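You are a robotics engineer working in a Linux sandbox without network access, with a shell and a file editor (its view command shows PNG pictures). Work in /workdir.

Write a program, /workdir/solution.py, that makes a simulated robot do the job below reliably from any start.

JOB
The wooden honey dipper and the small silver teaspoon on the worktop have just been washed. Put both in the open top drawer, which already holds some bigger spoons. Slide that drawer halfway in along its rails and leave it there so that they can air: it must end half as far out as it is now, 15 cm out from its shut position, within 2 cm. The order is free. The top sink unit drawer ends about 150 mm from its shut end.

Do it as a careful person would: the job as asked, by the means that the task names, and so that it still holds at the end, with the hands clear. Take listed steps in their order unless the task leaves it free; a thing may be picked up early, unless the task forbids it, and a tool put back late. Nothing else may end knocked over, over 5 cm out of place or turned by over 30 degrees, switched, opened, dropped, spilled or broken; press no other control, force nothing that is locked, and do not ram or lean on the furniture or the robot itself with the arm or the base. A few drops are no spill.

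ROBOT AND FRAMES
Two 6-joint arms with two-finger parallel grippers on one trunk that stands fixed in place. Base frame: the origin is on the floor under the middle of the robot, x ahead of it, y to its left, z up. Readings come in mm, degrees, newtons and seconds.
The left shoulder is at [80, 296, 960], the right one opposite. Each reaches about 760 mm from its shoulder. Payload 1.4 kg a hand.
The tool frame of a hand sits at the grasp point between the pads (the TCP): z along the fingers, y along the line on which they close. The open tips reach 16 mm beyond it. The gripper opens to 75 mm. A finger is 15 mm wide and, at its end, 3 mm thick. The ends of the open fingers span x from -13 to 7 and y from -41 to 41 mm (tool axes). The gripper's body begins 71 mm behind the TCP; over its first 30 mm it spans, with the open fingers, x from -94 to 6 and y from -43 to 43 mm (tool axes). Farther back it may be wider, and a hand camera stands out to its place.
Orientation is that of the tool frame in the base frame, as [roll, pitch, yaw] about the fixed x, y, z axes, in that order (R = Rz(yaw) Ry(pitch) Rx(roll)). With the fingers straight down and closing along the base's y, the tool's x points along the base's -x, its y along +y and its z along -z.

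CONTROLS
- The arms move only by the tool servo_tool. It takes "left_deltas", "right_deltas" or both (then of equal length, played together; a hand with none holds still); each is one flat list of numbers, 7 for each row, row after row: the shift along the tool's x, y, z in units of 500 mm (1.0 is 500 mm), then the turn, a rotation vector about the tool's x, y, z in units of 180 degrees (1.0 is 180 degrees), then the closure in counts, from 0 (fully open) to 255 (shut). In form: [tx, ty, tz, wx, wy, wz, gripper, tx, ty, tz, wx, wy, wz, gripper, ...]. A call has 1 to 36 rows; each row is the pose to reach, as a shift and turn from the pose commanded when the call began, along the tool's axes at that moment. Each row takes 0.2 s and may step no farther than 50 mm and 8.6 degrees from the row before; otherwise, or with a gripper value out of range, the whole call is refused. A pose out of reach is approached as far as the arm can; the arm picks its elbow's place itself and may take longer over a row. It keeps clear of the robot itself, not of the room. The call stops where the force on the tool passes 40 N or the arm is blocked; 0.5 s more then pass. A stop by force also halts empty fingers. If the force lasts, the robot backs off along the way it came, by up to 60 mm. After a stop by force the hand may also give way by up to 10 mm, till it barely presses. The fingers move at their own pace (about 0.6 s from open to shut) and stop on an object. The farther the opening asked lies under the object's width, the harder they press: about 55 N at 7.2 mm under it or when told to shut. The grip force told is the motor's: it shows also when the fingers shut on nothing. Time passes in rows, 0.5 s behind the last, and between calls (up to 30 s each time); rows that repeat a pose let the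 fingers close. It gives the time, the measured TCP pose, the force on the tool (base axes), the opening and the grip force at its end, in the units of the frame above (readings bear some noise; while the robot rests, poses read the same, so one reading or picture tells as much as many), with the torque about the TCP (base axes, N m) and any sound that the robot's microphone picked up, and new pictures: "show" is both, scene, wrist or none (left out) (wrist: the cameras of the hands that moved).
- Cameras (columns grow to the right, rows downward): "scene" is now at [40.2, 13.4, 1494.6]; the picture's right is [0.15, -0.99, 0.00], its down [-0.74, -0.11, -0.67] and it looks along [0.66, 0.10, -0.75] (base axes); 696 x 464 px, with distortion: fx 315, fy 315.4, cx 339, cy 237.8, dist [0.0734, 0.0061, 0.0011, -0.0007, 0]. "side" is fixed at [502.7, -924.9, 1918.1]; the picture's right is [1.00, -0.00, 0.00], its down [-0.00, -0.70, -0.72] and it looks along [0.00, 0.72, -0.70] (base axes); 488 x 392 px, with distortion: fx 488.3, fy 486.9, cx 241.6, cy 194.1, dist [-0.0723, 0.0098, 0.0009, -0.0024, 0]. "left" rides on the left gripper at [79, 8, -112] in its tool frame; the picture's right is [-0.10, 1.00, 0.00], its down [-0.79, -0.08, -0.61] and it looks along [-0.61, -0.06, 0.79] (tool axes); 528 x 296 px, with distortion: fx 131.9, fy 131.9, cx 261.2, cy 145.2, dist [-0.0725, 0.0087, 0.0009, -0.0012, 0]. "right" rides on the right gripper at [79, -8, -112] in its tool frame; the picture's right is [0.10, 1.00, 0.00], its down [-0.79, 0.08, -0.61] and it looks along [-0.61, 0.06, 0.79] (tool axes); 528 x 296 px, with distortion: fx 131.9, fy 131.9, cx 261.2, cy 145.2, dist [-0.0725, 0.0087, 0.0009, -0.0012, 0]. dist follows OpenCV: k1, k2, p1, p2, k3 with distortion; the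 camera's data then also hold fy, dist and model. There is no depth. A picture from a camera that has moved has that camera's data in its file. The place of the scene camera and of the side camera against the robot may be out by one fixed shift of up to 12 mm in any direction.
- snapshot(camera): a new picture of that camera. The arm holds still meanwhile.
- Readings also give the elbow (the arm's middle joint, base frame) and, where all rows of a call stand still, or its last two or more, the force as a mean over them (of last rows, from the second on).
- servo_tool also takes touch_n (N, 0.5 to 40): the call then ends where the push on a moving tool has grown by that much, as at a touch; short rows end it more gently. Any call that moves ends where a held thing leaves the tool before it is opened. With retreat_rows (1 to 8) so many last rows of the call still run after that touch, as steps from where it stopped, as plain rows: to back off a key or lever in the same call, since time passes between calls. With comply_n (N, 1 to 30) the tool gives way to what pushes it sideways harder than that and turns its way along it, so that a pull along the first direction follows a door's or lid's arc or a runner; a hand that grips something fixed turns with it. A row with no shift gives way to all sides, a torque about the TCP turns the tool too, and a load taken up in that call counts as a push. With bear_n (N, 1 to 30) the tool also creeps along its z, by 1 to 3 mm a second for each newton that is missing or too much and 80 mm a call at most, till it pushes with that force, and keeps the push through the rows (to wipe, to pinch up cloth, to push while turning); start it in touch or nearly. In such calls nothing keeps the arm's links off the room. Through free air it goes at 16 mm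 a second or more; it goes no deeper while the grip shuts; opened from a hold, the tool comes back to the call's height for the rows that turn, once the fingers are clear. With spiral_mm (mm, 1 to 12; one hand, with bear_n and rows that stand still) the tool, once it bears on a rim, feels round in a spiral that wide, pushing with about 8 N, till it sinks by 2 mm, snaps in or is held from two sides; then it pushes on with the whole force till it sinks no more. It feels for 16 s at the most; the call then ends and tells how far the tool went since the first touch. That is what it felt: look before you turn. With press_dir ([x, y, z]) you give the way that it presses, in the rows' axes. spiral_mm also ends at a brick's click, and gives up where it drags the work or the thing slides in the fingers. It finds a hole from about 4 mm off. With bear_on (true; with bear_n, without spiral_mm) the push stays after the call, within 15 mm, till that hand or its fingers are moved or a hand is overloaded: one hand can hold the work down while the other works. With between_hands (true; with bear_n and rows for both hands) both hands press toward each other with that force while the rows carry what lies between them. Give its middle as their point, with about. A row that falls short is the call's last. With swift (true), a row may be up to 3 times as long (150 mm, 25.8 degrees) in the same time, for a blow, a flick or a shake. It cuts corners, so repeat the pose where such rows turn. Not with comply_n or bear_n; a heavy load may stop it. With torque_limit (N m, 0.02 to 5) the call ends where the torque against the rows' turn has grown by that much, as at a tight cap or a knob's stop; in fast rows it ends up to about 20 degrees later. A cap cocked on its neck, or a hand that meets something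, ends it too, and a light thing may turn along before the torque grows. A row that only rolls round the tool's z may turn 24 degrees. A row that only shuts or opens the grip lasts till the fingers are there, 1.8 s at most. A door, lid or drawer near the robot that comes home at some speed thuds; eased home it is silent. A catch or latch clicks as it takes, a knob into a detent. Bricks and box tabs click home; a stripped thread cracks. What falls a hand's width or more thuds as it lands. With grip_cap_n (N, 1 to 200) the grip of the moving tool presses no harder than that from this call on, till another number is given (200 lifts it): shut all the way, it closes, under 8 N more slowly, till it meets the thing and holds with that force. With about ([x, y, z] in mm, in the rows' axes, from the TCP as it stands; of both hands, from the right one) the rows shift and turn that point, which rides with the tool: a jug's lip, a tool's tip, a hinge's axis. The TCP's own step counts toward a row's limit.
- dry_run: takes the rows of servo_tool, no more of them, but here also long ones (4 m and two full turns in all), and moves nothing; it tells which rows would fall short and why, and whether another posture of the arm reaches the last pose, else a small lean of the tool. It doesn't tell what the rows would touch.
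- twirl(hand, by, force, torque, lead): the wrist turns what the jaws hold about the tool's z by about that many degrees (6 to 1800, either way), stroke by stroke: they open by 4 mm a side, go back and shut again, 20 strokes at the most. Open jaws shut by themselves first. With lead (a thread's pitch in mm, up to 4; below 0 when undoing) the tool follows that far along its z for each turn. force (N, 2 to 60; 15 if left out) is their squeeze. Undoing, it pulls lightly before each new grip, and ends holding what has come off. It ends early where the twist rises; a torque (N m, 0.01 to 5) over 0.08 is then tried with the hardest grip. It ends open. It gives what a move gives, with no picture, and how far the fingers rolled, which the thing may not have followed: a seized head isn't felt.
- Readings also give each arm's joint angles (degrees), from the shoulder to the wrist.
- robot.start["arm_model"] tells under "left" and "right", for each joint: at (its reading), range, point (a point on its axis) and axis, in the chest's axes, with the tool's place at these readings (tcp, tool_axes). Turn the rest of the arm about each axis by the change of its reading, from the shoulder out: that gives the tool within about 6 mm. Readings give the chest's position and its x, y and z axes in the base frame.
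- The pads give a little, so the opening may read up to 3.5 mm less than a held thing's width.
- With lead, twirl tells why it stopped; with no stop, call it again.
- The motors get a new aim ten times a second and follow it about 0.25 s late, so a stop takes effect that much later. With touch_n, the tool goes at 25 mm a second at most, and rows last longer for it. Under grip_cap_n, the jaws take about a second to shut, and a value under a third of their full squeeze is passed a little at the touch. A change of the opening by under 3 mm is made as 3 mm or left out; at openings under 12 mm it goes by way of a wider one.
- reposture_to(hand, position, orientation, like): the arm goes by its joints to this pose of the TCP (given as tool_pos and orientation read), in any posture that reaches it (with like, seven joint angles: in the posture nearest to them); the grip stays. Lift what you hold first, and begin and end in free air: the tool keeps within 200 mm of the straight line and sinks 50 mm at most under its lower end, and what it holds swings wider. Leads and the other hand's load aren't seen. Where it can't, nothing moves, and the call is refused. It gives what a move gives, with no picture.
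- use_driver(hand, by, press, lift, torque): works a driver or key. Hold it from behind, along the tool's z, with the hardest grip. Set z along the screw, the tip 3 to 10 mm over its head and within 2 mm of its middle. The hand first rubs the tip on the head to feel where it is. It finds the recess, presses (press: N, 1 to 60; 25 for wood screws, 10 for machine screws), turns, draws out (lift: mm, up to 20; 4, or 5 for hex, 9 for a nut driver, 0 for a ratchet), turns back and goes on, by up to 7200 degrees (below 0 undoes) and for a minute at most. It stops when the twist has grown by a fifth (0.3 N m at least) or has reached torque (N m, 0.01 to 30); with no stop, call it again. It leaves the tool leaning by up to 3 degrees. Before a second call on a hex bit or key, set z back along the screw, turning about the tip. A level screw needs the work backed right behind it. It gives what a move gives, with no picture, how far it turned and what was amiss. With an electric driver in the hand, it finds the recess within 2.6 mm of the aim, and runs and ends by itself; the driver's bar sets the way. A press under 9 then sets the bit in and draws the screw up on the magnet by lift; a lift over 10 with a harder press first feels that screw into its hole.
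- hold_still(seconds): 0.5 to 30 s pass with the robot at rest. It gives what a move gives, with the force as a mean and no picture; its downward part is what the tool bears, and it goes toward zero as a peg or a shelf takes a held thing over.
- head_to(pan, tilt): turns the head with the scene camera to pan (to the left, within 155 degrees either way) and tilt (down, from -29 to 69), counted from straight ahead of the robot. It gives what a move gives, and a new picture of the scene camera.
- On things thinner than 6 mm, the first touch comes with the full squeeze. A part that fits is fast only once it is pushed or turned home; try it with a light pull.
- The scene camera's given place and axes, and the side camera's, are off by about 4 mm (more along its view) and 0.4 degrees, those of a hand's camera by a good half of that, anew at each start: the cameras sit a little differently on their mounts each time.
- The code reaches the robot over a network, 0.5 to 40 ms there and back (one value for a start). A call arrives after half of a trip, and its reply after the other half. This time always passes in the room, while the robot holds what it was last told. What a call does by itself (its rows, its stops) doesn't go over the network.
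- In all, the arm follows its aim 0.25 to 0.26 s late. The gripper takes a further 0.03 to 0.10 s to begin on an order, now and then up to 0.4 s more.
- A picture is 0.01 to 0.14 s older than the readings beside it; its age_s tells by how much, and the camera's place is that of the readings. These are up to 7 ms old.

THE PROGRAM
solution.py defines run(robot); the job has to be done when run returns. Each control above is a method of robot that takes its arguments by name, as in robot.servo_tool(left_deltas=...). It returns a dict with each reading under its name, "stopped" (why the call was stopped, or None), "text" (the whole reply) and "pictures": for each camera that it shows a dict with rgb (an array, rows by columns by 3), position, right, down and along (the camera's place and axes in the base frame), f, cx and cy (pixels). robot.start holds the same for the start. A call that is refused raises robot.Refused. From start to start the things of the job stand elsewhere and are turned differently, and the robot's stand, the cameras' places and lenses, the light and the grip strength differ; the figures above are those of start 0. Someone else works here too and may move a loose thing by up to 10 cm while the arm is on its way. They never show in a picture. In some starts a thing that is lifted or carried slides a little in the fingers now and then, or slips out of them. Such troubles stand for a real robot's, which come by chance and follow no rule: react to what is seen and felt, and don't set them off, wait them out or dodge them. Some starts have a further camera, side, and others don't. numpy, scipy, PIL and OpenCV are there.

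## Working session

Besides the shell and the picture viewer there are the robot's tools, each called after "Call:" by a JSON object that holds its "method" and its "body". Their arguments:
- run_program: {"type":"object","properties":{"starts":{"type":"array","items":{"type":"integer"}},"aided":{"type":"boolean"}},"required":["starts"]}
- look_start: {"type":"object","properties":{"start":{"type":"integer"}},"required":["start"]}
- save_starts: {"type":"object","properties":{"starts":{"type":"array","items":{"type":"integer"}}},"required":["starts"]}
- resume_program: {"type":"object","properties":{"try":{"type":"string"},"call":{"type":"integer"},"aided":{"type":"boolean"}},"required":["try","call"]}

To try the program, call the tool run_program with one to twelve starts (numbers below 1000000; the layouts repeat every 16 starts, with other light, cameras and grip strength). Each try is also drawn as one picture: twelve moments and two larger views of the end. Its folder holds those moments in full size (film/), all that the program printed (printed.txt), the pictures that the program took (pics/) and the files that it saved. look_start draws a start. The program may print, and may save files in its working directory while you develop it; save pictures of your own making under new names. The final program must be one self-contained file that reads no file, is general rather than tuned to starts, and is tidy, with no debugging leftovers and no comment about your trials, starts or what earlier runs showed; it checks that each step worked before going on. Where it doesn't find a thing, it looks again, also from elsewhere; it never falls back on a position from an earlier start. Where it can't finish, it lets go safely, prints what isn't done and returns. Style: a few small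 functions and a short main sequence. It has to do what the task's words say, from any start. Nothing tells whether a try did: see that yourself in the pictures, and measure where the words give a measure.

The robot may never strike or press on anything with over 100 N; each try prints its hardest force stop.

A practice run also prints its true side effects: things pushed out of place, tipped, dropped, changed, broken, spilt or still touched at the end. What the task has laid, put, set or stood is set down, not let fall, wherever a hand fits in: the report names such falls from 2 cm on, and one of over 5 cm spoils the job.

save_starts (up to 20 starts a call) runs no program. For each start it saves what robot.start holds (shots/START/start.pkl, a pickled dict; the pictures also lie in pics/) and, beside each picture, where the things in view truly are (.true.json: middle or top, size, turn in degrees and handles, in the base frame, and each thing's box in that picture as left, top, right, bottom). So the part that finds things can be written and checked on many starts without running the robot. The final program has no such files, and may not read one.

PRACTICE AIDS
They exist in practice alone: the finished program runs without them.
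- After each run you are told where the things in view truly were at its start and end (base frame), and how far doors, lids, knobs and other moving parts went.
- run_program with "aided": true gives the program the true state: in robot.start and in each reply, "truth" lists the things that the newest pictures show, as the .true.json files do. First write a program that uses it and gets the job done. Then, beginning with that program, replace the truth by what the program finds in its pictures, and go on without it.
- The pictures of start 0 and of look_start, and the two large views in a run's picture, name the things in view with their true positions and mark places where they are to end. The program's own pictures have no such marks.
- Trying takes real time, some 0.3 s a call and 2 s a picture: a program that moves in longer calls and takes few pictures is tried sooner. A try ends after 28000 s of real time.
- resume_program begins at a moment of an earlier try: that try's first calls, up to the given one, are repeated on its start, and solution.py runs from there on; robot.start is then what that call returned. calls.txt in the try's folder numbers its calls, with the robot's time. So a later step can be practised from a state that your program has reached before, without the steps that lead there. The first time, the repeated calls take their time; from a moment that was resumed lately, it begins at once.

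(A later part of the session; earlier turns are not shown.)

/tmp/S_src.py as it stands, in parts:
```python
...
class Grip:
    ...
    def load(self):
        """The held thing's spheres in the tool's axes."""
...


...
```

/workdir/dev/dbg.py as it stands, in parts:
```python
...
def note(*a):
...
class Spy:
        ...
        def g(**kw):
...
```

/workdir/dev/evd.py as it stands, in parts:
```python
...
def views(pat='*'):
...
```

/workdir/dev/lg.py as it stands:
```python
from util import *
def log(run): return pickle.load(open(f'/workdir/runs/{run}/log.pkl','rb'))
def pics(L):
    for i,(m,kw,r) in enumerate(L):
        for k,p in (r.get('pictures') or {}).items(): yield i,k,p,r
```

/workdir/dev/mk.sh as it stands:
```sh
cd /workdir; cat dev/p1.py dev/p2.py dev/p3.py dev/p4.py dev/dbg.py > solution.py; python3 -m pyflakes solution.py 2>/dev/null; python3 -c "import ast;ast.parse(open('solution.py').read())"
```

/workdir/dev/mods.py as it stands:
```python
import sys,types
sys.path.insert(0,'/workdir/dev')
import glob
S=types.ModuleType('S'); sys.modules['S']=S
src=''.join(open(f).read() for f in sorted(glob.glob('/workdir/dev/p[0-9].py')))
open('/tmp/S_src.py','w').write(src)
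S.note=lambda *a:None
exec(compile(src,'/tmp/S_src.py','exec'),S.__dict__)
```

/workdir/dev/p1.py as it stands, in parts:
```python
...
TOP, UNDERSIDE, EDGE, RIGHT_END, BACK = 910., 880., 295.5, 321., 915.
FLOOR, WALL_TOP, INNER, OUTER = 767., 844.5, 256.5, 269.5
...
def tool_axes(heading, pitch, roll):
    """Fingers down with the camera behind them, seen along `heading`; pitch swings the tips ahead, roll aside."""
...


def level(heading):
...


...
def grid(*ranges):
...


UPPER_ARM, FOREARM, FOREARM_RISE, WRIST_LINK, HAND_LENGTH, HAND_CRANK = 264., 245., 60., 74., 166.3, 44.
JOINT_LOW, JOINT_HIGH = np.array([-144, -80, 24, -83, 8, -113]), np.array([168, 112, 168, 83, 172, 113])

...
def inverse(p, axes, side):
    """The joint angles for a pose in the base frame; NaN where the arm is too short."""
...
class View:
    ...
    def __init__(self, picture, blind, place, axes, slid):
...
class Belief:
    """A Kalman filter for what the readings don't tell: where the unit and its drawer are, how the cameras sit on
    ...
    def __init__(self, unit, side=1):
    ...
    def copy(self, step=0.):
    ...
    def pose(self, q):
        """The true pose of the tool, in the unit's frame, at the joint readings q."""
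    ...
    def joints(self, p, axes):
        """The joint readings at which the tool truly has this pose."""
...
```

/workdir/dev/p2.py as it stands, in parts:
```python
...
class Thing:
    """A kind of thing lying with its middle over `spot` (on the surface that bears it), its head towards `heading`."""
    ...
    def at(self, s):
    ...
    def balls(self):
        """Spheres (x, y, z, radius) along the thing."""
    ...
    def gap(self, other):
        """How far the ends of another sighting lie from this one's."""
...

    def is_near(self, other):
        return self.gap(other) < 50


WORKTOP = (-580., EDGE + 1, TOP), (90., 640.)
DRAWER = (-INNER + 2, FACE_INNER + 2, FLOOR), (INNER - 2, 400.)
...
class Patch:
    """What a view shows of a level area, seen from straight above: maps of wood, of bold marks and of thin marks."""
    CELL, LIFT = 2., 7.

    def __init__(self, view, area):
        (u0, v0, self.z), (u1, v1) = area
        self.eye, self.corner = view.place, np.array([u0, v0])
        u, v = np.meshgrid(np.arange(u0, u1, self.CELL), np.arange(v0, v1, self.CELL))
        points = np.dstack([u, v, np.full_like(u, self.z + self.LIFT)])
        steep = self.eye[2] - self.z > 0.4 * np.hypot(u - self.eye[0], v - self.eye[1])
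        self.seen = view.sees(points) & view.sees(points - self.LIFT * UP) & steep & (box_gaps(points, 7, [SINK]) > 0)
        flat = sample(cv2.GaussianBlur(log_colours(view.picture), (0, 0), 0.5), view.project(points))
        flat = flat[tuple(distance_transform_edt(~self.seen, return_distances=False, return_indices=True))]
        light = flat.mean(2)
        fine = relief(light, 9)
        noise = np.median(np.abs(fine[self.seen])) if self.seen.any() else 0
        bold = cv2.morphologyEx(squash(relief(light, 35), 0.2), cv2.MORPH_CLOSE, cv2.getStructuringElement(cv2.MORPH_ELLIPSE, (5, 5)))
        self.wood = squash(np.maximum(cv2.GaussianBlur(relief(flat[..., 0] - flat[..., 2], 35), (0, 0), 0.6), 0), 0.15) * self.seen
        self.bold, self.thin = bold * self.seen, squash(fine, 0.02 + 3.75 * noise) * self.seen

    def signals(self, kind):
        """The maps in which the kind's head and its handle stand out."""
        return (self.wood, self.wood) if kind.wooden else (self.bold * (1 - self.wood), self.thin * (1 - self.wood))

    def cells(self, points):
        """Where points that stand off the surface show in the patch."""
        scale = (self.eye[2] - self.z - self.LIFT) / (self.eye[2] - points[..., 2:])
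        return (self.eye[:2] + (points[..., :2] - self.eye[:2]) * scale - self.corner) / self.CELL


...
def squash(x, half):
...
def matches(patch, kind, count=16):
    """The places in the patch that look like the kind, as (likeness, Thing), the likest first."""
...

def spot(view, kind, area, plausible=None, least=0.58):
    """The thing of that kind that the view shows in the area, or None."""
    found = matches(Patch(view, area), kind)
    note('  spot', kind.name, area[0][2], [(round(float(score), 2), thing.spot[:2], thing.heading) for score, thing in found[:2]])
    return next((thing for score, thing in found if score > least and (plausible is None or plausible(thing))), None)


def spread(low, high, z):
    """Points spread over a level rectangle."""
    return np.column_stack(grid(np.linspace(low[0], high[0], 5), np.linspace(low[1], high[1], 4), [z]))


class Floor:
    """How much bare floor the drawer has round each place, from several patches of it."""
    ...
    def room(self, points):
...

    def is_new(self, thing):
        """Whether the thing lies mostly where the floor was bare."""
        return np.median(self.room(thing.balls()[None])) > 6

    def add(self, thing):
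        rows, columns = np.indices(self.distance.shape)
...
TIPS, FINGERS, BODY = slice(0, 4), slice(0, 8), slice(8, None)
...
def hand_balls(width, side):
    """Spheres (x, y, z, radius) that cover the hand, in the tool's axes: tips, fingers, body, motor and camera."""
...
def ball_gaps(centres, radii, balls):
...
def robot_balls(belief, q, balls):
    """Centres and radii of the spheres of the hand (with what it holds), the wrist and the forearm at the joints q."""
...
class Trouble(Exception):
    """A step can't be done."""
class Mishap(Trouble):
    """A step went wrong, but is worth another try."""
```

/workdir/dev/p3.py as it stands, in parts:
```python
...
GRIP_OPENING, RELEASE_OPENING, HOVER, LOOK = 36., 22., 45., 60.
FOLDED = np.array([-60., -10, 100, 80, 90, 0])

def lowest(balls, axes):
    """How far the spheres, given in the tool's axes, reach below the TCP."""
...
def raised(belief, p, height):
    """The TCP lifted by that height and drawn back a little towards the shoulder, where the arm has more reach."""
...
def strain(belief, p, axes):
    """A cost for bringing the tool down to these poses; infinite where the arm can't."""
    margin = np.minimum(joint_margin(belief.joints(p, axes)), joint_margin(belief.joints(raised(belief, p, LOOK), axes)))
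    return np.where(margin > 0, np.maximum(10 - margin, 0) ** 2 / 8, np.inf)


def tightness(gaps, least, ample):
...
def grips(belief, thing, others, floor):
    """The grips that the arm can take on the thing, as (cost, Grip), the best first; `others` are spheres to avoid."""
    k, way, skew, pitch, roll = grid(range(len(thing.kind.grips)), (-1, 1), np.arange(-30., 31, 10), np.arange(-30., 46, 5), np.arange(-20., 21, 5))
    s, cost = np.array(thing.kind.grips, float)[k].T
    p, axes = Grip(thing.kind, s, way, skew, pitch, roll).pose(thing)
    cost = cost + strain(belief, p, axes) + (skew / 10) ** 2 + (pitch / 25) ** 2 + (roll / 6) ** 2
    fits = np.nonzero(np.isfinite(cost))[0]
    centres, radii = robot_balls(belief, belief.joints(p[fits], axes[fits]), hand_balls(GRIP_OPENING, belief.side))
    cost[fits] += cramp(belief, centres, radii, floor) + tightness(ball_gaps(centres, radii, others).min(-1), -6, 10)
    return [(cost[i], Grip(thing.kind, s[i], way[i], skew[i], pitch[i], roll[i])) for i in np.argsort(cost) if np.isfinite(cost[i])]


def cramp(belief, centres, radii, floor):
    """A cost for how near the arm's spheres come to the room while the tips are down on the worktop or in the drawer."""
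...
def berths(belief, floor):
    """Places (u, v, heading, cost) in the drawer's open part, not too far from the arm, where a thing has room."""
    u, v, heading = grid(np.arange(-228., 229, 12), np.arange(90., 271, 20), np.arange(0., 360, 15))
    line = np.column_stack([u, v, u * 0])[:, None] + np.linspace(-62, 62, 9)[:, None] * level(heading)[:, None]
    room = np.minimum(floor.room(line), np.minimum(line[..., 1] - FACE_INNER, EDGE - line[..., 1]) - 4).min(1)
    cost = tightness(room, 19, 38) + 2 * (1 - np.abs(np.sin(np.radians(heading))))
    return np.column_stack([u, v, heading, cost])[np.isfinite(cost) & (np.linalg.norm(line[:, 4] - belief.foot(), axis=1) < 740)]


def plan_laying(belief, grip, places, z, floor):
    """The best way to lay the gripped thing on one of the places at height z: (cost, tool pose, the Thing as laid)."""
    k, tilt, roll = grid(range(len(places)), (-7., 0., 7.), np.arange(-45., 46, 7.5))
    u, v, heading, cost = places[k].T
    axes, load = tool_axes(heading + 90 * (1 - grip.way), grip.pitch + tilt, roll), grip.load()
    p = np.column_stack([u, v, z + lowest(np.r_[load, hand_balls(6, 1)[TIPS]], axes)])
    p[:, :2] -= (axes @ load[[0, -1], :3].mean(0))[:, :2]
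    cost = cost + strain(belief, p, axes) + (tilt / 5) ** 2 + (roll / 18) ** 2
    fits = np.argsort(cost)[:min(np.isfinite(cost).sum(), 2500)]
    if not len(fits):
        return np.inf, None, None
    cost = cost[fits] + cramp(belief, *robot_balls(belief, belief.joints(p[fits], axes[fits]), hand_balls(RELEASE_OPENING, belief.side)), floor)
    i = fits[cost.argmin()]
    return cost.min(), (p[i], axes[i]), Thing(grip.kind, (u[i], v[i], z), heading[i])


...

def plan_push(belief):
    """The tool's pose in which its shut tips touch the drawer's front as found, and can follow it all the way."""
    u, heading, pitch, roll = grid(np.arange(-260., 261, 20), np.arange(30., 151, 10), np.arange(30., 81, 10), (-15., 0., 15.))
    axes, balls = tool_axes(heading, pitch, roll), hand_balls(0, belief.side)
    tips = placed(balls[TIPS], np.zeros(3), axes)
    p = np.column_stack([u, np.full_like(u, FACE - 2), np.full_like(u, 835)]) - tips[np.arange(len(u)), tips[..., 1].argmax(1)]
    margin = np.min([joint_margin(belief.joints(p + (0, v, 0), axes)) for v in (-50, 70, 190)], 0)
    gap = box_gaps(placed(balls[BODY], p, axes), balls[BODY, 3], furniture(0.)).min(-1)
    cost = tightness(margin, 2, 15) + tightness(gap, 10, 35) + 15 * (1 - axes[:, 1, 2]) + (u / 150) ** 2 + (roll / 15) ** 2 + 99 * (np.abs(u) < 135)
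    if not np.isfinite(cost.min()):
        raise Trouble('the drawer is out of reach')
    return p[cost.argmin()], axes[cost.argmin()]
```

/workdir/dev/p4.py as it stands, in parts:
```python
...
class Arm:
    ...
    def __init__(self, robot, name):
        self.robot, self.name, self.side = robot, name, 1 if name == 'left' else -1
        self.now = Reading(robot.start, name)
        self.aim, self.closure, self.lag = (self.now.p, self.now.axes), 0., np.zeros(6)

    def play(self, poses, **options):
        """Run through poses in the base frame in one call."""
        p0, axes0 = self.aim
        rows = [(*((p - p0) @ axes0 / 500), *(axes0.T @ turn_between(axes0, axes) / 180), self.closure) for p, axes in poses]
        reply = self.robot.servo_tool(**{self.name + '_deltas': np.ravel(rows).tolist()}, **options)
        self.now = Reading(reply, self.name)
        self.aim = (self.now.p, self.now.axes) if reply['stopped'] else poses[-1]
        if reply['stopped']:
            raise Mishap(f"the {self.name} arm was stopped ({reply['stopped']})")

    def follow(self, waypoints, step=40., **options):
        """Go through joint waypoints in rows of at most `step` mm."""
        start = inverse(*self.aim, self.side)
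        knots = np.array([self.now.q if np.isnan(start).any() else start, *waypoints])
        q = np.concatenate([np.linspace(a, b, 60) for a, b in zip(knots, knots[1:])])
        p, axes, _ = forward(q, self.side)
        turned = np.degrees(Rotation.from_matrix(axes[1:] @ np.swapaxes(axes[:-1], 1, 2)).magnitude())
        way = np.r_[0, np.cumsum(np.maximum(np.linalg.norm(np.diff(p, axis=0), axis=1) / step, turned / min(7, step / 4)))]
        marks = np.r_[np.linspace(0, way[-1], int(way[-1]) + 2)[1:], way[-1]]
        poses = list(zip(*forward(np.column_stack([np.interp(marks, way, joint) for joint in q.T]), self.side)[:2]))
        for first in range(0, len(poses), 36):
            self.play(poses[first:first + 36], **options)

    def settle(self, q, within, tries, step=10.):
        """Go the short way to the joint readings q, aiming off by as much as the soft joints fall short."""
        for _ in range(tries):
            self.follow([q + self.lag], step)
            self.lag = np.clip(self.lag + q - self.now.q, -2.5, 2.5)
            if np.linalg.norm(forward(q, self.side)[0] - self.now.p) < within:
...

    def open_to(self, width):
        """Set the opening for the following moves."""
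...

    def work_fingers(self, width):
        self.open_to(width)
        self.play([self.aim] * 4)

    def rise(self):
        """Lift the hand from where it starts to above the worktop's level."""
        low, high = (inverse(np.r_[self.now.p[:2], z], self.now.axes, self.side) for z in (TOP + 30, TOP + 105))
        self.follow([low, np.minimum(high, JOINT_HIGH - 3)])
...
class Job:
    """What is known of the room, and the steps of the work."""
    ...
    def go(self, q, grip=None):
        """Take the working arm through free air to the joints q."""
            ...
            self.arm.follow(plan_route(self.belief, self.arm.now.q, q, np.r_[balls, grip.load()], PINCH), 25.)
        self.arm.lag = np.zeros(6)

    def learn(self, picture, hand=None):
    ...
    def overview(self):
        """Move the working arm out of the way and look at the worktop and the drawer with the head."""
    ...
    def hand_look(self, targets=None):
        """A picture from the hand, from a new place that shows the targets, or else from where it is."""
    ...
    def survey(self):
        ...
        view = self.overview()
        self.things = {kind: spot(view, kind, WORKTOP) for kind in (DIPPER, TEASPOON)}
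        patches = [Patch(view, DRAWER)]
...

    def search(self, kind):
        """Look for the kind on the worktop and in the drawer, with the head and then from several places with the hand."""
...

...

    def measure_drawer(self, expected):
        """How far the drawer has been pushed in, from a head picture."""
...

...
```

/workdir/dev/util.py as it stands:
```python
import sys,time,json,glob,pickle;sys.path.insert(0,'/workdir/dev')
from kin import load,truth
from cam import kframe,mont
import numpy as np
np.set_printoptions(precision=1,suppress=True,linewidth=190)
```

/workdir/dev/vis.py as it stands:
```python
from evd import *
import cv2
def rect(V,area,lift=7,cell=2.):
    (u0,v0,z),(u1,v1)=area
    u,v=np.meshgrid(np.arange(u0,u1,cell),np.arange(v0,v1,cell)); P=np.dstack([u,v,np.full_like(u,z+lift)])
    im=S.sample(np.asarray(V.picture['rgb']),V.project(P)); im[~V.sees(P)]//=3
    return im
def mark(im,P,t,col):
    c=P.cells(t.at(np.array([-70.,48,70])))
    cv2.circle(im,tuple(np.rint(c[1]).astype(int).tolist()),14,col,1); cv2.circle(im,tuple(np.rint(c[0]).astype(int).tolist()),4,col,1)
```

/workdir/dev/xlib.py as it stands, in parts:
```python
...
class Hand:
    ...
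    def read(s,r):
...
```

```bash
cd /workdir/dev; grep -E "grip|lowered|lay|width|slid|push" ../runs/007_start8/notes.txt | cut -c1-170; python3 tr.py 007_start8 15 44 | cut -c1-175; python3 tr.py 007_start8 49 57 right | cut -c1-135;  python3 tr.py 007_start3 53 60 right | cut -c1-135; python3 -c "
from lg import *
print(load(0)['arm_model']['left']['range'])"
```

```text
[11] grip honey dipper [-283.1  370.4  910. ] 206.75 0.6 {'s': (10.0), 'way': (-1), 'skew': (0.0), 'pitch': (10.0), 'roll': (0.0)}
[18] lowered [-0.8 -0.   3.8] [-0.1  2.   2.2 -2.5 -0.6 -0.3]
[19] width 6.2
[20] width 6.2
[20] lay 0.4 [ 24. 190. 767.] 240.0 [-11.3  43.5  90.5  35.6  93.   48.3]
[21] width 6.2
[26] lowered [0.3 0.1 0.6] [ 0.2  1.2  0.2 -0.8 -0.1  0.3]
[30] grip teaspoon [-383.6  503.   910. ] 164.0 0.9 {'s': (-5.0), 'way': (-1), 'skew': (0.0), 'pitch': (-10.0), 'roll': (5.0)}
[37] lowered [ 0.1 -1.   7. ] [-0.6  2.5  2.  -2.5 -0.7 -0.3]
[38] width 2.2
[39] width 2.0
[39] lay 0.0 [-60. 190. 767.] 90.0 [  0.1  35.  109.2  37.8 100.3 -90.7]
[40] width 2.0
[43] lowered [-1.7 -0.2 -0.6] [-0.2  0.7 -0.1 -0.1  0.5 -0.1]
[48] push [-141.2   17.3  826.6] [ 0.2  1.  -0.2] [ 53.3  50.9 110.7 -60.4  63.5  -5. ]
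[51] slid 106.96997717116061 96.13064462600842
[53] slid 145.29178097856655 145.81411618606822
[55] slid 149.71111461285315 149.2264158964229
[58] slid 149.2264158964229 149.25387042877887
15 t=43.6 rows=2 q [-61.1   1.5 111.2  60.7  84.9 -34.8] p [-297.7  363.1  942.8] F [0.4 0.5 1.4] T [-0.02, 0.07, 0.0] w 36.1 tips 16.1 body 79.4 
16 t=44.9 rows=4 q [-61.    2.5 112.9  58.   84.9 -34.5] p [-295.9  364.9  930.9] F [0.5 0.3 7.2] T [0.13, 0.01, -0.06] w 35.8 tips 4.2 body 67.5 
17 t=45.8 rows=2 q [-61.1   2.6 112.9  57.9  84.9 -34.5] p [-296.2  365.5  930.5] F [ 0.5 -0.1 10.5] T [0.19, 0.03, -0.06] w 35.8 tips 3.7 body 67.1 
18 t=46.7 rows=2 q [-61.2   2.6 112.9  57.8  84.9 -34.5] p [-296.4  366.1  930.5] F [ 0.9  0.3 13.4] T [0.23, 0.14, -0.01] w 35.8 tips 3.7 body 67.0 
19 t=48.4 rows=4 q [-61.1   2.7 112.8  57.6  85.1 -34.7] p [-295.9  367.4  930.5] F [ 0.3 -0.7 11.8] T [-0.09, 0.09, -0.02] w 6.2 tips 3.8 body 67.0 
20 t=50.3 rows=7 q [-60.9   0.1 106.4  67.5  85.2 -34.4] p [-300.7  357.1  970.1] F [ 1.2 -0.4 -2.1] T [0.06, 0.02, 0.0] w 6.2 tips 43.5 body 106.8 
21 t=55.4 rows=19 q [-11.6  36.5  90.8  42.2  92.8  47.9] p [  4.1 176.5 831.7] F [-5.7 -1.3  0.2] T [-0.02, -0.03, 0.02] w 6.2 tips 47.5 body 28.6 
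22 t=56.7 rows=4 q [-11.5  40.7  90.7  38.3  92.8  47.9] p [ 10.7 177.  803.1] F [-3.9 -0.6  0.9] T [0.0, 0.02, -0.02] w 6.2 tips 19.0 body 25.5 
23 t=57.6 rows=2 q [-11.5  41.   90.7  37.8  92.8  47.9] p [ 12.  177.3 801.1] F [-3.6 -0.3  0.4] T [-0.03, 0.01, -0.04] w 6.2 tips 17.0 body 25.3 
24 t=59.1 rows=5 q [-11.4  43.1  91.1  34.9  93.1  48.4] p [ 15.7 177.8 785. ] F [-1.2  0.6  2. ] T [-0.03, 0.05, -0.03] w 6.2 tips 0.9 body 25.2 
25 t=60.0 rows=2 q [-11.3  43.5  90.3  35.7  93.3  48.4] p [ 16.3 177.8 785.1] F [-4.8  0.7  2.6] T [-0.04, -0.06, -0.03] w 6.2 tips 0.9 body 25.5 
26 t=60.9 rows=2 q [-11.3  43.5  90.4  35.7  93.2  48.4] p [ 15.7 177.3 784.7] F [-2.3  0.5  3.4] T [-0.02, 0.0, -0.02] w 6.2 tips 0.5 body 25.7 
27 t=62.4 rows=4 q [-11.1  43.4  90.2  34.7  92.6  48.7] p [ 22. 175. 787.] F [-2.1 -1.   3.9] T [-0.03, 0.0, -0.05] w 22.1 tips 1.6 body 25.7 
28 t=64.7 rows=9 q [-11.3  35.2  90.4  44.6  92.9  48.4] p [ -0.2 173.4 841.9] F [ 3.8  0.8 -0.9] T [-0.02, -0.07, 0.02] w 22.1 tips 56.8 body 30.4 
29 t=66.6 rows=4 q [-11.4  35.   90.4  44.9  92.8  48.3] p [ -1.1 173.7 843.2] F [ 0.8 -0.3 -1.3] T [0.0, -0.01, 0.01] w 74.8 tips 54.8 body 16.8 
31 t=73.4 rows=27 q [-71.8  16.2  86.7  73.3 100.7 -88.6] p [-378.9  488.6  991.8] F [0.6 0.3 0.8] T [0.04, -0.01, 0.03] w 74.8 tips 60.0 body 109.8 
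33 t=75.5 rows=6 q [-72.5  19.6  91.8  64.7 100.6 -91.9] p [-377.6  504.6  949.5] F [0.8 0.4 1.2] T [-0.04, 0.01, 0.08] w 35.8 tips 19.9 body 69.6 
34 t=76.4 rows=2 q [-72.8  20.   92.8  63.8 100.1 -92.6] p [-378.5  504.   942. ] F [-1.  -2.8  1.4] T [-0.03, 0.01, 0.02] w 35.8 tips 12.7 body 63.2 
35 t=77.7 rows=4 q [-72.8  20.5  93.6  62.3 100.1 -92.7] p [-377.8  506.   935.6] F [ 0.9 -2.3  4.7] T [-0.13, -0.09, 0.02] w 35.8 tips 6.3 body 56.7 
36 t=78.8 rows=3 q [-72.8  20.6  93.6  62.1 100.4 -92.2] p [-378.5  506.6  935.4] F [ 0.6 -3.3  9.4] T [-0.25, -0.05, 0.02] w 35.8 tips 5.9 body 56.0 
37 t=79.9 rows=3 q [-72.7  20.7  93.6  62.  100.5 -92.3] p [-378.  507.  935.] F [ 1.8 -2.6 13. ] T [-0.34, -0.11, 0.04] w 35.8 tips 5.5 body 55.3 
38 t=81.8 rows=4 q [-72.6  20.7  93.9  64.5 101.  -91.9] p [-382.1  496.2  933.4] F [ 0.9 -3.9 14.1] T [-0.22, -0.13, -0.05] w 2.2 tips 5.5 body 55.6 
39 t=83.9 rows=8 q [-72.2  18.4  88.4  73.5 100.8 -91.5] p [-382.5  485.   970.6] F [-0.4  0.2 -2. ] T [-0.01, -0.04, 0.01] w 2.0 tips 42.8 body 93.6 
40 t=91.6 rows=33 q [  0.7  26.7 109.2  45.3  99.8 -90.7] p [-67.8 182.4 833.3] F [ 0.9 -1.2  1.4] T [-0.07, 0.04, -0.04] w 2.0 tips 48.6 body 25.4 
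41 t=93.0 rows=4 q [  0.5  31.6 109.4  40.3  99.8 -90.6] p [-61.4 183.5 803.6] F [-0.5 -0.4  0.9] T [-0.05, 0.04, 0.01] w 2.0 tips 19.0 body 23.2 
42 t=93.9 rows=2 q [  0.1  32.2 109.4  40.3 100.3 -90.6] p [-63.5 187.4 800.7] F [-0.3 -0.8  1.3] T [-0.01, 0.02, 0.0] w 2.0 tips 16.0 body 26.7 
43 t=95.2 rows=4 q [  0.1  34.9 109.5  37.7 100.3 -90.6] p [-61.7 187.4 784.1] F [-0.9 -1.2  0.5] T [-0.03, 0.06, 0.07] w 2.0 tips -0.6 body 26.6 
44 t=96.7 rows=4 q [  0.1  35.  109.3  38.1 100.5 -90.6] p [-62.2 188.  784.5] F [-2.2 -1.   1.2] T [-0.06, 0.04, 0.03] w 17.9 tips -0.3 body 26.9 
49 t=115.0 rows=27 q [ 48.8  45.9 121.4 -65.8  59.6  -5.8] p [-141.2 -336.   836.4] F [1.1 0.3 1.4] T [-0.03, 0.06, -0.03] w 0.0 tips 3
50 t=119.9 rows=22 q [ 60.   63.2  80.3 -43.2  69.7  -3.7] p [-143.4 -492.9  840. ] F [-2.  -7.8  2.9] T [0.04, 0.02, 0.1] w 0.0 tips 4
52 t=123.4 rows=8 q [ 62.5  72.3  60.2 -32.3  72.1  -3.2] p [-144.1 -542.1  841.8] F [ -8.7 -16.5   6.6] T [0.07, -0.09, 0.02] w 0.0 ti
54 t=125.4 rows=2 q [ 62.7  73.1  58.3 -31.2  72.3  -3.2] p [-144.3 -546.   842.5] F [ -3.8 -10.9   3.5] T [0.08, -0.05, 0.11] w 0.0 ti
56 t=128.7 rows=8 q [ 58.6  59.9  91.1 -49.   69.   -3.6] p [-147.3 -458.4  822.6] F [ 2.2  4.9 -3.3] T [-0.08, 0.02, -0.06] w 0.0 tips
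57 t=135.4 rows=31 q [-59.9  -9.7  99.6  79.8  89.7  -0.5] p [-308.5  313.  1038.6] F [ 2.3 -1.7  1.4] T [-0.02, 0.0, 0.04] w 0.0 tips 
53 t=107.7 rows=19 q [-20.5  43.  122.4 -52.6  26.4 -20.7] p [-321.8  429.2  815.4] F [-1.6  0.3  1.4] T [0.03, 0.05, -0.05] w 0.0 tips
54 t=112.7 rows=22 q [ -3.2  55.1  97.9 -47.9  42.1 -10.6] p [-168.7  427.2  811.1] F [-7.9 -1.5  2.4] T [0.02, -0.13, 0.07] w 0.0 tips
56 t=116.0 rows=7 q [  0.9  60.3  86.3 -42.5  45.9  -9.2] p [-120.6  426.8  810.9] F [-13.3  -2.5   5.2] T [-0.01, -0.18, 0.03] w 0.0 t
58 t=118.0 rows=2 q [  1.2  60.8  85.  -41.9  46.1  -9.1] p [-116.   427.3  812. ] F [-9.6 -3.   3.9] T [0.05, -0.14, 0.08] w 0.0 tips 
60 t=121.3 rows=8 q [ -5.9  53.6 104.3 -51.1  40.1 -11.8] p [-200.3  425.4  799.7] F [ 4.   0.2 -3.2] T [0.03, 0.12, -0.04] w 0.0 tips 
[[-148.0, 173.0], [-88.0, 118.0], [0.0, 0.0], [2.0, 175.0], [-88.0, 88.0], [2.0, 178.0], [-118.0, 118.0]]
```

```bash
cd /workdir/dev; python3 - <<'E'
s=open('p1.py').read()
s=s.replace("JOINT_LOW, JOINT_HIGH = np.array([-144, -80, 24, -83, 8, -113])","JOINT_LOW, JOINT_HIGH = np.array([-144, -80, 34, -83, 8, -113])")
open('p1.py','w').write(s)

s=open('p2.py').read()
s=s.replace('''    """What a view shows of a level area, seen from straight above: maps of wood, of bold marks and of thin marks."""''','''    """What a view shows of a level area, seen from straight above: maps of wood, of bold marks and of thin marks.
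    The cells in `known` are left out."""''')
s=s.replace("    def __init__(self, view, area):","    def __init__(self, view, area, known=np.False_):")
s=s.replace('''        self.wood = squash(''','''        self.seen &= ~known
        self.wood = squash(''')
a=s.index('def spot('); b=s.index('def spread(')
s=s[:a]+'''def spot(patch, kind, near=None):
    """The thing of that kind in the patch, or None. A fainter match will do near the place where it is expected."""
    found = matches(patch, kind)
    note('  spot', kind.name, patch.z, [(round(float(score), 2), thing.spot[:2], thing.heading) for score, thing in found[:2]])
    return next((thing for score, thing in found if score > 0.6 or score > 0.35 and near and near.gap(thing) < 40), None)


'''+s[b:]
s=s.replace('''
    def is_near(self, other):
        return self.gap(other) < 50
''','')
s=s.replace('''    def is_new(self, thing):
        """Whether the thing lies mostly where the floor was bare."""
        return np.median(self.room(thing.balls()[None])) > 6

''','''    def news(self, view):
        """The patch of the floor in a later view, without what lay there before."""
        return Patch(view, DRAWER, self.distance < 5)

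''')
open('p2.py','w').write(s)

s=open('p3.py').read()
a=s.index('def plan_laying('); b=s.index('def plan_push(')
s=s[:a]+'''def layings(belief, grip, places, floor):
    """The likelier ways to lay the gripped thing on the places: the index of each one's place, its cost and tool pose."""
    k, tilt, roll = grid(range(len(places)), (-8., 0., 8.), np.arange(-45., 46, 7.5))
    u, v, heading, cost = places[k].T
    axes, load = tool_axes(heading + 90 * (1 - grip.way), grip.pitch + tilt, roll), grip.load()
    p = np.column_stack([u, v, FLOOR + lowest(np.r_[load, hand_balls(6, 1)[TIPS]], axes)])
    p[:, :2] -= (axes @ load[[0, -1], :3].mean(0))[:, :2]
    cost = cost + strain(belief, p, axes) + (tilt / 6) ** 2 + (roll / 18) ** 2
    fits = np.argsort(cost)[:np.clip(np.isfinite(cost).sum(), 1, 2500)]
    centres, radii = robot_balls(belief, belief.joints(p[fits], axes[fits]), hand_balls(RELEASE_OPENING, belief.side))
    return k[fits], np.nan_to_num(cost[fits] + cramp(belief, centres, radii, floor), nan=np.inf, posinf=np.inf), p[fits], axes[fits]


def plan_move(belief, thing, others, places, floor):
    """The grip that serves best both to take the thing and to lay it (or None), and what it costs to get it to each place."""
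    best, totals, tried = None, np.full(len(places), np.inf), set()
    for cost, grip in grips(belief, thing, others, floor):
        if cost > totals.min() or len(tried) == 16:
            break
        if (grip.s, grip.way, grip.pitch) not in tried:
            tried.add((grip.s, grip.way, grip.pitch))
            k, more = layings(belief, grip, places, floor)[:2]
            best = grip if cost + more.min() < totals.min() else best
            np.minimum.at(totals, k, cost + more)
    return best, totals


def leaving_room(places, totals):
    """The places, made dearer by what taking them would cost the next thing, whose costs for them are `totals`."""
    wanted = np.argsort(totals)[:200]
    lines = places[:, None, :2] + np.linspace(-60, 60, 7)[:, None] * level(places[:, 2])[:, None, :2]
    gaps = np.array([np.linalg.norm(lines[:, :, None] - line, axis=-1).min((1, 2)) for line in lines[wanted]])
    later = (totals[wanted, None] + tightness(gaps - 10, *ROOM)).min(0)
    return places + np.outer(np.minimum(later, 60), (0, 0, 0, 1))


'''+s[b:]
s=s.replace("tightness(room, 19, 38)","tightness(room, *ROOM)")
s=s.replace("FOLDED = ","ROOM = 16., 36.\nFOLDED = ")
s=s.replace("np.maximum(10 - margin, 0) ** 2 / 8","np.maximum(7 - margin, 0) ** 2 / 8")
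s=s.replace('''    cost[fits] += cramp(belief, centres, radii, floor) + tightness(ball_gaps(centres, radii, others).min(-1), -6, 10)
''','''    tips = centres[:, TIPS]
    catches = (thing.spot[2] == TOP) & (tips[..., 1] < EDGE + 6) & (tips[..., 2] < tips[..., 2].min(1, keepdims=True) + 2)
    cost[fits] += cramp(belief, centres, radii, floor) + tightness(ball_gaps(centres, radii, others).min(-1), -6, 10) + 6 * catches.any(1)
''')
open('p3.py','w').write(s)

s=open('p4.py').read()
s=s.replace("self.aim, self.closure, self.lag = (self.now.p, self.now.axes), 0., np.zeros(6)","self.aim, self.closure = (self.now.p, self.now.axes), 0.")
s=s.replace('''        self.aim = (self.now.p, self.now.axes) if reply['stopped'] else poses[-1]
''','''        self.aim = (self.now.p, self.now.axes) if reply['stopped'] or 'out of reach' in reply['text'] else poses[-1]
        if 'out of reach' in reply['text']: note('  SHORT', [l for l in reply['text'].split('\\n') if 'out of reach' in l], self.now.q)
''')
a=s.index('    def follow('); b=s.index('        q = np.concatenate([np.linspace(a, b, 60)')
s=s[:a]+'''    def aimed(self):
        """The joint angles of the commanded pose."""
        q = inverse(*self.aim, self.side)
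        return self.now.q if np.isnan(q).any() else q

    def follow(self, waypoints, step=40., **options):
        """Go through joint waypoints in rows of at most `step` mm."""
        knots = np.array([self.aimed(), *np.clip(waypoints, JOINT_LOW - 3.5, JOINT_HIGH + 3.5)])
        if np.isnan(knots).any():
            raise Mishap(f'a pose is out of the reach of the {self.name} arm')
'''+s[b:]
a=s.index('    def settle('); b=s.index('    def open_to(')
s=s[:a]+'''    def nudge(self, q, step):
        """Go the short way to the joint readings q, aiming off by as much as the soft joints now fall short."""
        self.follow([q + self.aimed() - self.now.q], step)

'''+s[b:]
s=s.replace('''    def work_fingers(self, width):
        self.open_to(width)
        self.play([self.aim] * 4)
''','''    def work_fingers(self, width):
        self.open_to(width)
        self.play([self.aim] * (4 if width else 7), grip_cap_n=GRIP_FORCE)

    def holds(self):
        return self.closure == 255 and 0.7 < self.now.width < 32
''')
s=s.replace("        self.arm.lag = np.zeros(6)\n","")
s=s.replace("spot(view, kind, WORKTOP) for kind","spot(Patch(view, WORKTOP), kind) for kind")
a=s.index('    def search('); b=s.index('    def measure_drawer(')
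s=s[:a]+'''    def sight(self, view, kind, near=None):
        return spot(Patch(view, WORKTOP), kind, near) or spot(self.floor.news(view), kind, near)

    def search(self, kind):
        """Look for the kind on the worktop and in the drawer, with the head and then from several places with the hand."""
        worktop, drawer = spread((-480, 310), (-60, 560), TOP + 2), spread((-230, 70), (200, 290), FLOOR + 2)
        for targets in (None, drawer, worktop, drawer, worktop):
            thing = self.sight(self.overview() if targets is None else self.hand_look(targets)[0], kind)
            if thing:
                return thing
        raise Trouble(f'the {kind.name} is not to be seen')

    def waiting(self, kind):
        """The other things that still lie on the worktop."""
        return [thing for thing in self.things.values() if thing and thing.kind is not kind and thing.spot[2] == TOP]

    def choose_grip(self, thing):
        """The grip for the thing, and the places for it that leave room for the one after it."""
        places, others = berths(self.belief, self.floor), self.waiting(thing.kind)
        for other in others:
            places = leaving_room(places, plan_move(self.belief, other, (), places, self.floor)[1])
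        grip, totals = plan_move(self.belief, thing, np.reshape([other.balls() for other in others], (-1, 4)), places, self.floor)
        if grip is None:
            raise Trouble(f'the {thing.kind.name} is out of reach')
        note('grip', thing.kind.name, thing.spot, thing.heading, round(totals.min(), 1), {k: v for k, v in vars(grip).items() if k != 'kind'})
        return grip, places

    def hover(self, thing):
        """Bring the open hand over the thing and look at it afresh, until it lies where the grip was chosen for."""
        for _ in range(4):
            self.grip, self.places = self.choose_grip(thing)
            p, axes = self.grip.pose(thing)
            self.go(self.belief.joints(raised(self.belief, p, LOOK), axes))
            seen = self.sight(self.hand_look()[0], thing.kind, thing)
            if seen is None:
                break
            note('seen', seen.spot, seen.heading)
            if thing.gap(seen) < 15 and np.isfinite(strain(self.belief, *self.grip.pose(seen))):
                return seen
            thing = seen
        raise Mishap(f'the {thing.kind.name} is no longer where it was seen')

    def lower(self, p, axes, press):
        """Bring the tool down to the pose and on, until the surface holds it back by `press` mm."""
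        for height in (30, 15, 7, 2, -3, -8):
            self.arm.nudge(self.belief.joints(raised(self.belief, p, height), axes), 10.)
            miss = self.belief.pose(self.arm.now.q)[0] - p
            note('  lower', height, miss)
            if height < 10 and miss[2] - height > press:
                return

    def lift(self, back=0.):
        """Draw the tool back along its fingers, then raise it."""
        p, axes = self.belief.pose(self.arm.now.q)
        p = p - back * axes[:, 2]
        self.arm.follow([self.belief.joints(raised(self.belief, p, height), axes) for height in (0.2 * HOVER, HOVER)], 12.)

    def check_hold(self):
        note('width', self.arm.now.width)
        if not self.arm.holds():
            raise Mishap(f'the {self.grip.kind.name} is not in the hand')

    def pick(self, thing):
        thing = self.hover(thing)
        self.arm.open_to(GRIP_OPENING)
        self.lower(*self.grip.pose(thing), 3.5 + 0.25 * abs(self.grip.roll))
        self.arm.work_fingers(0)
        self.check_hold()
        self.lift()
        self.check_hold()

    def lay(self):
        """Carry the gripped thing into the drawer and set it down there. Gives it as it should now lie."""
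        k, cost, p, axes = layings(self.belief, self.grip, self.places, self.floor)
        i = cost.argmin()
        u, v, heading, _ = self.places[k[i]]
        note('lay', round(cost[i], 1), (u, v, heading), self.belief.joints(p[i], axes[i]))
        self.go(self.belief.joints(raised(self.belief, p[i], HOVER), axes[i]), self.grip)
        self.check_hold()
        self.lower(p[i], axes[i], 3.)
        self.arm.work_fingers(self.arm.now.width + 16)
        self.lift(20.)
        self.arm.work_fingers(75)
        return Thing(self.grip.kind, (u, v, FLOOR), heading)

    def recover(self):
        """After a mishap, get the hand clear of what is under it, and open it if it is empty."""
        if not self.arm.holds() and self.arm.closure == 255:
            self.arm.work_fingers(RELEASE_OPENING)
        p = self.belief.pose(self.arm.now.q)[0]
        if p[2] < (TOP if p[1] > EDGE - 20 else FLOOR) + HOVER:
            self.lift()
        if not self.arm.holds():
            self.arm.work_fingers(75)

    def stow(self, kind):
        """Put the kind into the drawer, and see that it lies there."""
        for _ in range(10):
            try:
                if not self.arm.holds():
                    thing = self.things[kind] = self.things[kind] or self.search(kind)
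                    if thing.spot[2] == FLOOR:
                        self.floor.add(thing)
                        return
                    self.things[kind] = None
                    self.pick(thing)
                laid = self.lay()
                self.things[kind] = spot(self.floor.news(self.hand_look()[0]), kind, laid)
            except Mishap as mishap:
                note('MISHAP', mishap)
                self.recover()
        raise Trouble(f"the {kind.name} can't be brought into the drawer")

'''+s[b:]
open('p4.py','w').write(s)
s=open('p3.py').read()
s=s.replace("ROOM = 16., 36.","GRIP_FORCE, ROOM = 25., (16., 36.)")
open('p3.py','w').write(s)
E
cat > tpl.py <<'E'
from vis import *
def setup(run):
    E=list(views(run)); b=S.Belief(np.zeros(3)); b.x=E[-1]['x'].copy()
    F=S.Floor([S.Patch(e['V'],S.DRAWER) for e in E if e['i']<=9])
    T={k:S.Thing(k,(*E[0]['true'][k.name][0][:2],S.TOP),E[0]['true'][k.name][1]) for k in (S.DIPPER,S.TEASPOON)}
    return E,b,F,T
RUNS=sorted({f.split('/')[-1][:-4] for f in glob.glob('/workdir/dev/cache/00[56]*.pkl')},key=lambda r:int(r[9:]))
def plan(b,F,T,verbose=True):
    j=S.Job.__new__(S.Job); j.belief,j.floor,j.things=b,F,dict(T); out=[]
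    for k in (S.DIPPER,S.TEASPOON):
        t0=time.time()
        try: g,pl=j.choose_grip(T[k])
        except S.Trouble as e: out.append(f'{k.name[:5]} NONE'); j.things[k]=None; continue
        kk,c,p,ax=S.layings(b,g,pl,F); i=c.argmin(); t=S.Thing(k,(*pl[kk[i],:2],S.FLOOR),pl[kk[i],2]); F.add(t); j.things[k]=t
        G=[cc for cc,gg in S.grips(b,T[k],(),F) if vars(gg)==vars(g)]
        out.append(f"{k.name[:5]} g={G[0] if G else -1:.1f} s {g.s:.0f} w {g.way} sk {g.skew:.0f} p {g.pitch:.0f} r {g.roll:.0f} q4 {b.joints(*g.pose(T[k]))[2]:.0f}| {c[i]-pl[kk[i],3]:.1f}+{pl[kk[i],3]:.1f} {t.spot[:2]} {t.heading:.0f} r {np.degrees(np.arcsin(ax[i][2,1])):.0f} q4 {b.joints(p[i],ax[i])[2]:.0f} {time.time()-t0:.0f}s")
    return out
if __name__=='__main__':
  for run in RUNS:
    E,b,F,T=setup(run); print(run[9:],'  ||  '.join(plan(b,F,T)))
E
sh mk.sh; python3 tpl.py
```

```text
0 honey g=3.3 s 10 w -1 sk 0 p 40 r -5 q4 54| 2.8+9.2 [-72. 150.] 120 r 30 q4 46 4s  ||  teasp g=0.9 s -5 w 1 sk 0 p -10 r -5 q4 75| 4.4+8.4 [-168.  170.] 270 r 15 q4 47 1s
1 honey g=6.3 s 10 w -1 sk 10 p 40 r 10 q4 55| 2.8+9.9 [-72. 150.] 120 r 30 q4 42 4s  ||  teasp g=2.0 s -5 w -1 sk 0 p 35 r 0 q4 52| 16.6+1.9 [-36. 170.] 120 r 45 q4 41 0s
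2 honey g=7.2 s 10 w -1 sk 10 p 45 r 10 q4 51| 4.9+9.9 [-72. 150.] 120 r 30 q4 39 2s  ||  teasp g=2.0 s -5 w 1 sk 0 p 35 r 0 q4 56| 15.9+1.9 [-36. 170.] 300 r 45 q4 42 0s
3 honey g=2.6 s 10 w 1 sk 0 p 40 r 0 q4 88| 0.7+1.8 [  0. 190.] 45 r -15 q4 45 5s  ||  teasp g=0.2 s -5 w 1 sk 0 p 10 r 0 q4 86| 1.0+0.1 [-84. 190.] 75 r -15 q4 54 1s
4 honey g=8.6 s -5 w 1 sk 10 p -15 r -15 q4 52| 0.3+3.8 [-72. 190.] 255 r 7 q4 42 5s  ||  teasp g=2.1 s -5 w -1 sk -10 p -15 r 5 q4 73| 1.6+0.1 [-12. 190.] 75 r 22 q4 41 2s
5 honey g=1.4 s 10 w -1 sk 0 p 30 r 0 q4 62| 6.3+10.3 [-36. 190.] 120 r 45 q4 43 3s  ||  teasp g=3.6 s -5 w -1 sk 0 p 45 r 0 q4 57| 4.6+1.9 [-72. 150.] 120 r 30 q4 41 0s
6 honey g=4.3 s 10 w 1 sk -10 p 40 r -5 q4 52| 5.9+13.7 [-72. 150.] 300 r 38 q4 49 4s  ||  teasp g=4.3 s -5 w 1 sk -10 p -15 r 10 q4 58| 7.4+9.0 [-168.  170.] 270 r 15 q4 38 0s
7 honey g=28.5 s 52 w -1 sk -20 p 45 r -15 q4 46| 5.4+8.0 [-24. 190.] 135 r 38 q4 42 2s  ||  teasp g=2.0 s -5 w 1 sk 0 p 35 r 0 q4 81| 4.9+0.6 [-60. 150.] 315 r 30 q4 40 1s
8 honey g=0.0 s 10 w -1 sk 0 p 5 r 0 q4 110| 0.0+1.0 [-60. 190.] 240 r -0 q4 105 3s  ||  teasp g=0.7 s -5 w -1 sk 0 p 0 r 5 q4 93| 0.0+0.0 [ 48. 170.] 270 r -0 q4 65 1s
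9 honey g=18.8 s 10 w -1 sk -10 p 45 r -20 q4 49| 6.1+8.5 [-84. 150.] 105 r 38 q4 48 3s  ||  teasp g=0.9 s -5 w -1 sk 0 p 10 r 5 q4 65| 5.1+8.1 [-168.  170.] 90 r 15 q4 40 1s
10 honey g=4.7 s 10 w -1 sk -10 p 45 r 0 q4 64| 1.8+3.8 [-36. 210.] 210 r 0 q4 47 2s  ||  teasp g=2.0 s -5 w 1 sk 0 p 35 r 0 q4 79| 0.2+1.5 [-36. 130.] 15 r -7 q4 52 1s
11 honey g=0.0 s 10 w 1 sk 0 p 5 r 0 q4 101| 0.1+0.2 [-24. 170.] 75 r -0 q4 91 2s  ||  teasp g=0.0 s -5 w 1 sk 0 p 5 r 0 q4 94| 0.1+0.0 [ 48. 190.] 90 r 0 q4 64 1s
12 honey g=1.0 s 10 w -1 sk 0 p 25 r 0 q4 64| 0.7+4.6 [-48. 150.] 210 r -15 q4 41 4s  ||  teasp g=2.6 s -5 w -1 sk 0 p 40 r 0 q4 53| 0.0+1.0 [-36. 210.] 210 r 0 q4 42 0s
13 honey g=1.4 s 10 w -1 sk 0 p 30 r 0 q4 113| 0.0+0.7 [180. 210.] 225 r 0 q4 44 2s  ||  teasp g=0.0 s -5 w 1 sk 0 p 0 r 0 q4 102| 0.1+0.1 [ 36. 170.] 75 r 0 q4 74 1s
14 honey g=1.0 s 10 w 1 sk 0 p 25 r 0 q4 67| 0.9+3.9 [-72. 190.] 60 r -15 q4 57 4s  ||  teasp g=1.5 s -5 w -1 sk 0 p 30 r 0 q4 53| 1.6+0.6 [-12. 170.] 225 r -22 q4 46 1s
15 honey g=4.0 s 10 w -1 sk 10 p -10 r -10 q4 64| 0.9+9.4 [-84. 170.] 90 r 15 q4 53 5s  ||  teasp g=7.6 s -5 w -1 sk -10 p -15 r 15 q4 55| 2.6+0.1 [-24. 190.] 75 r 22 q4 48 1s
```

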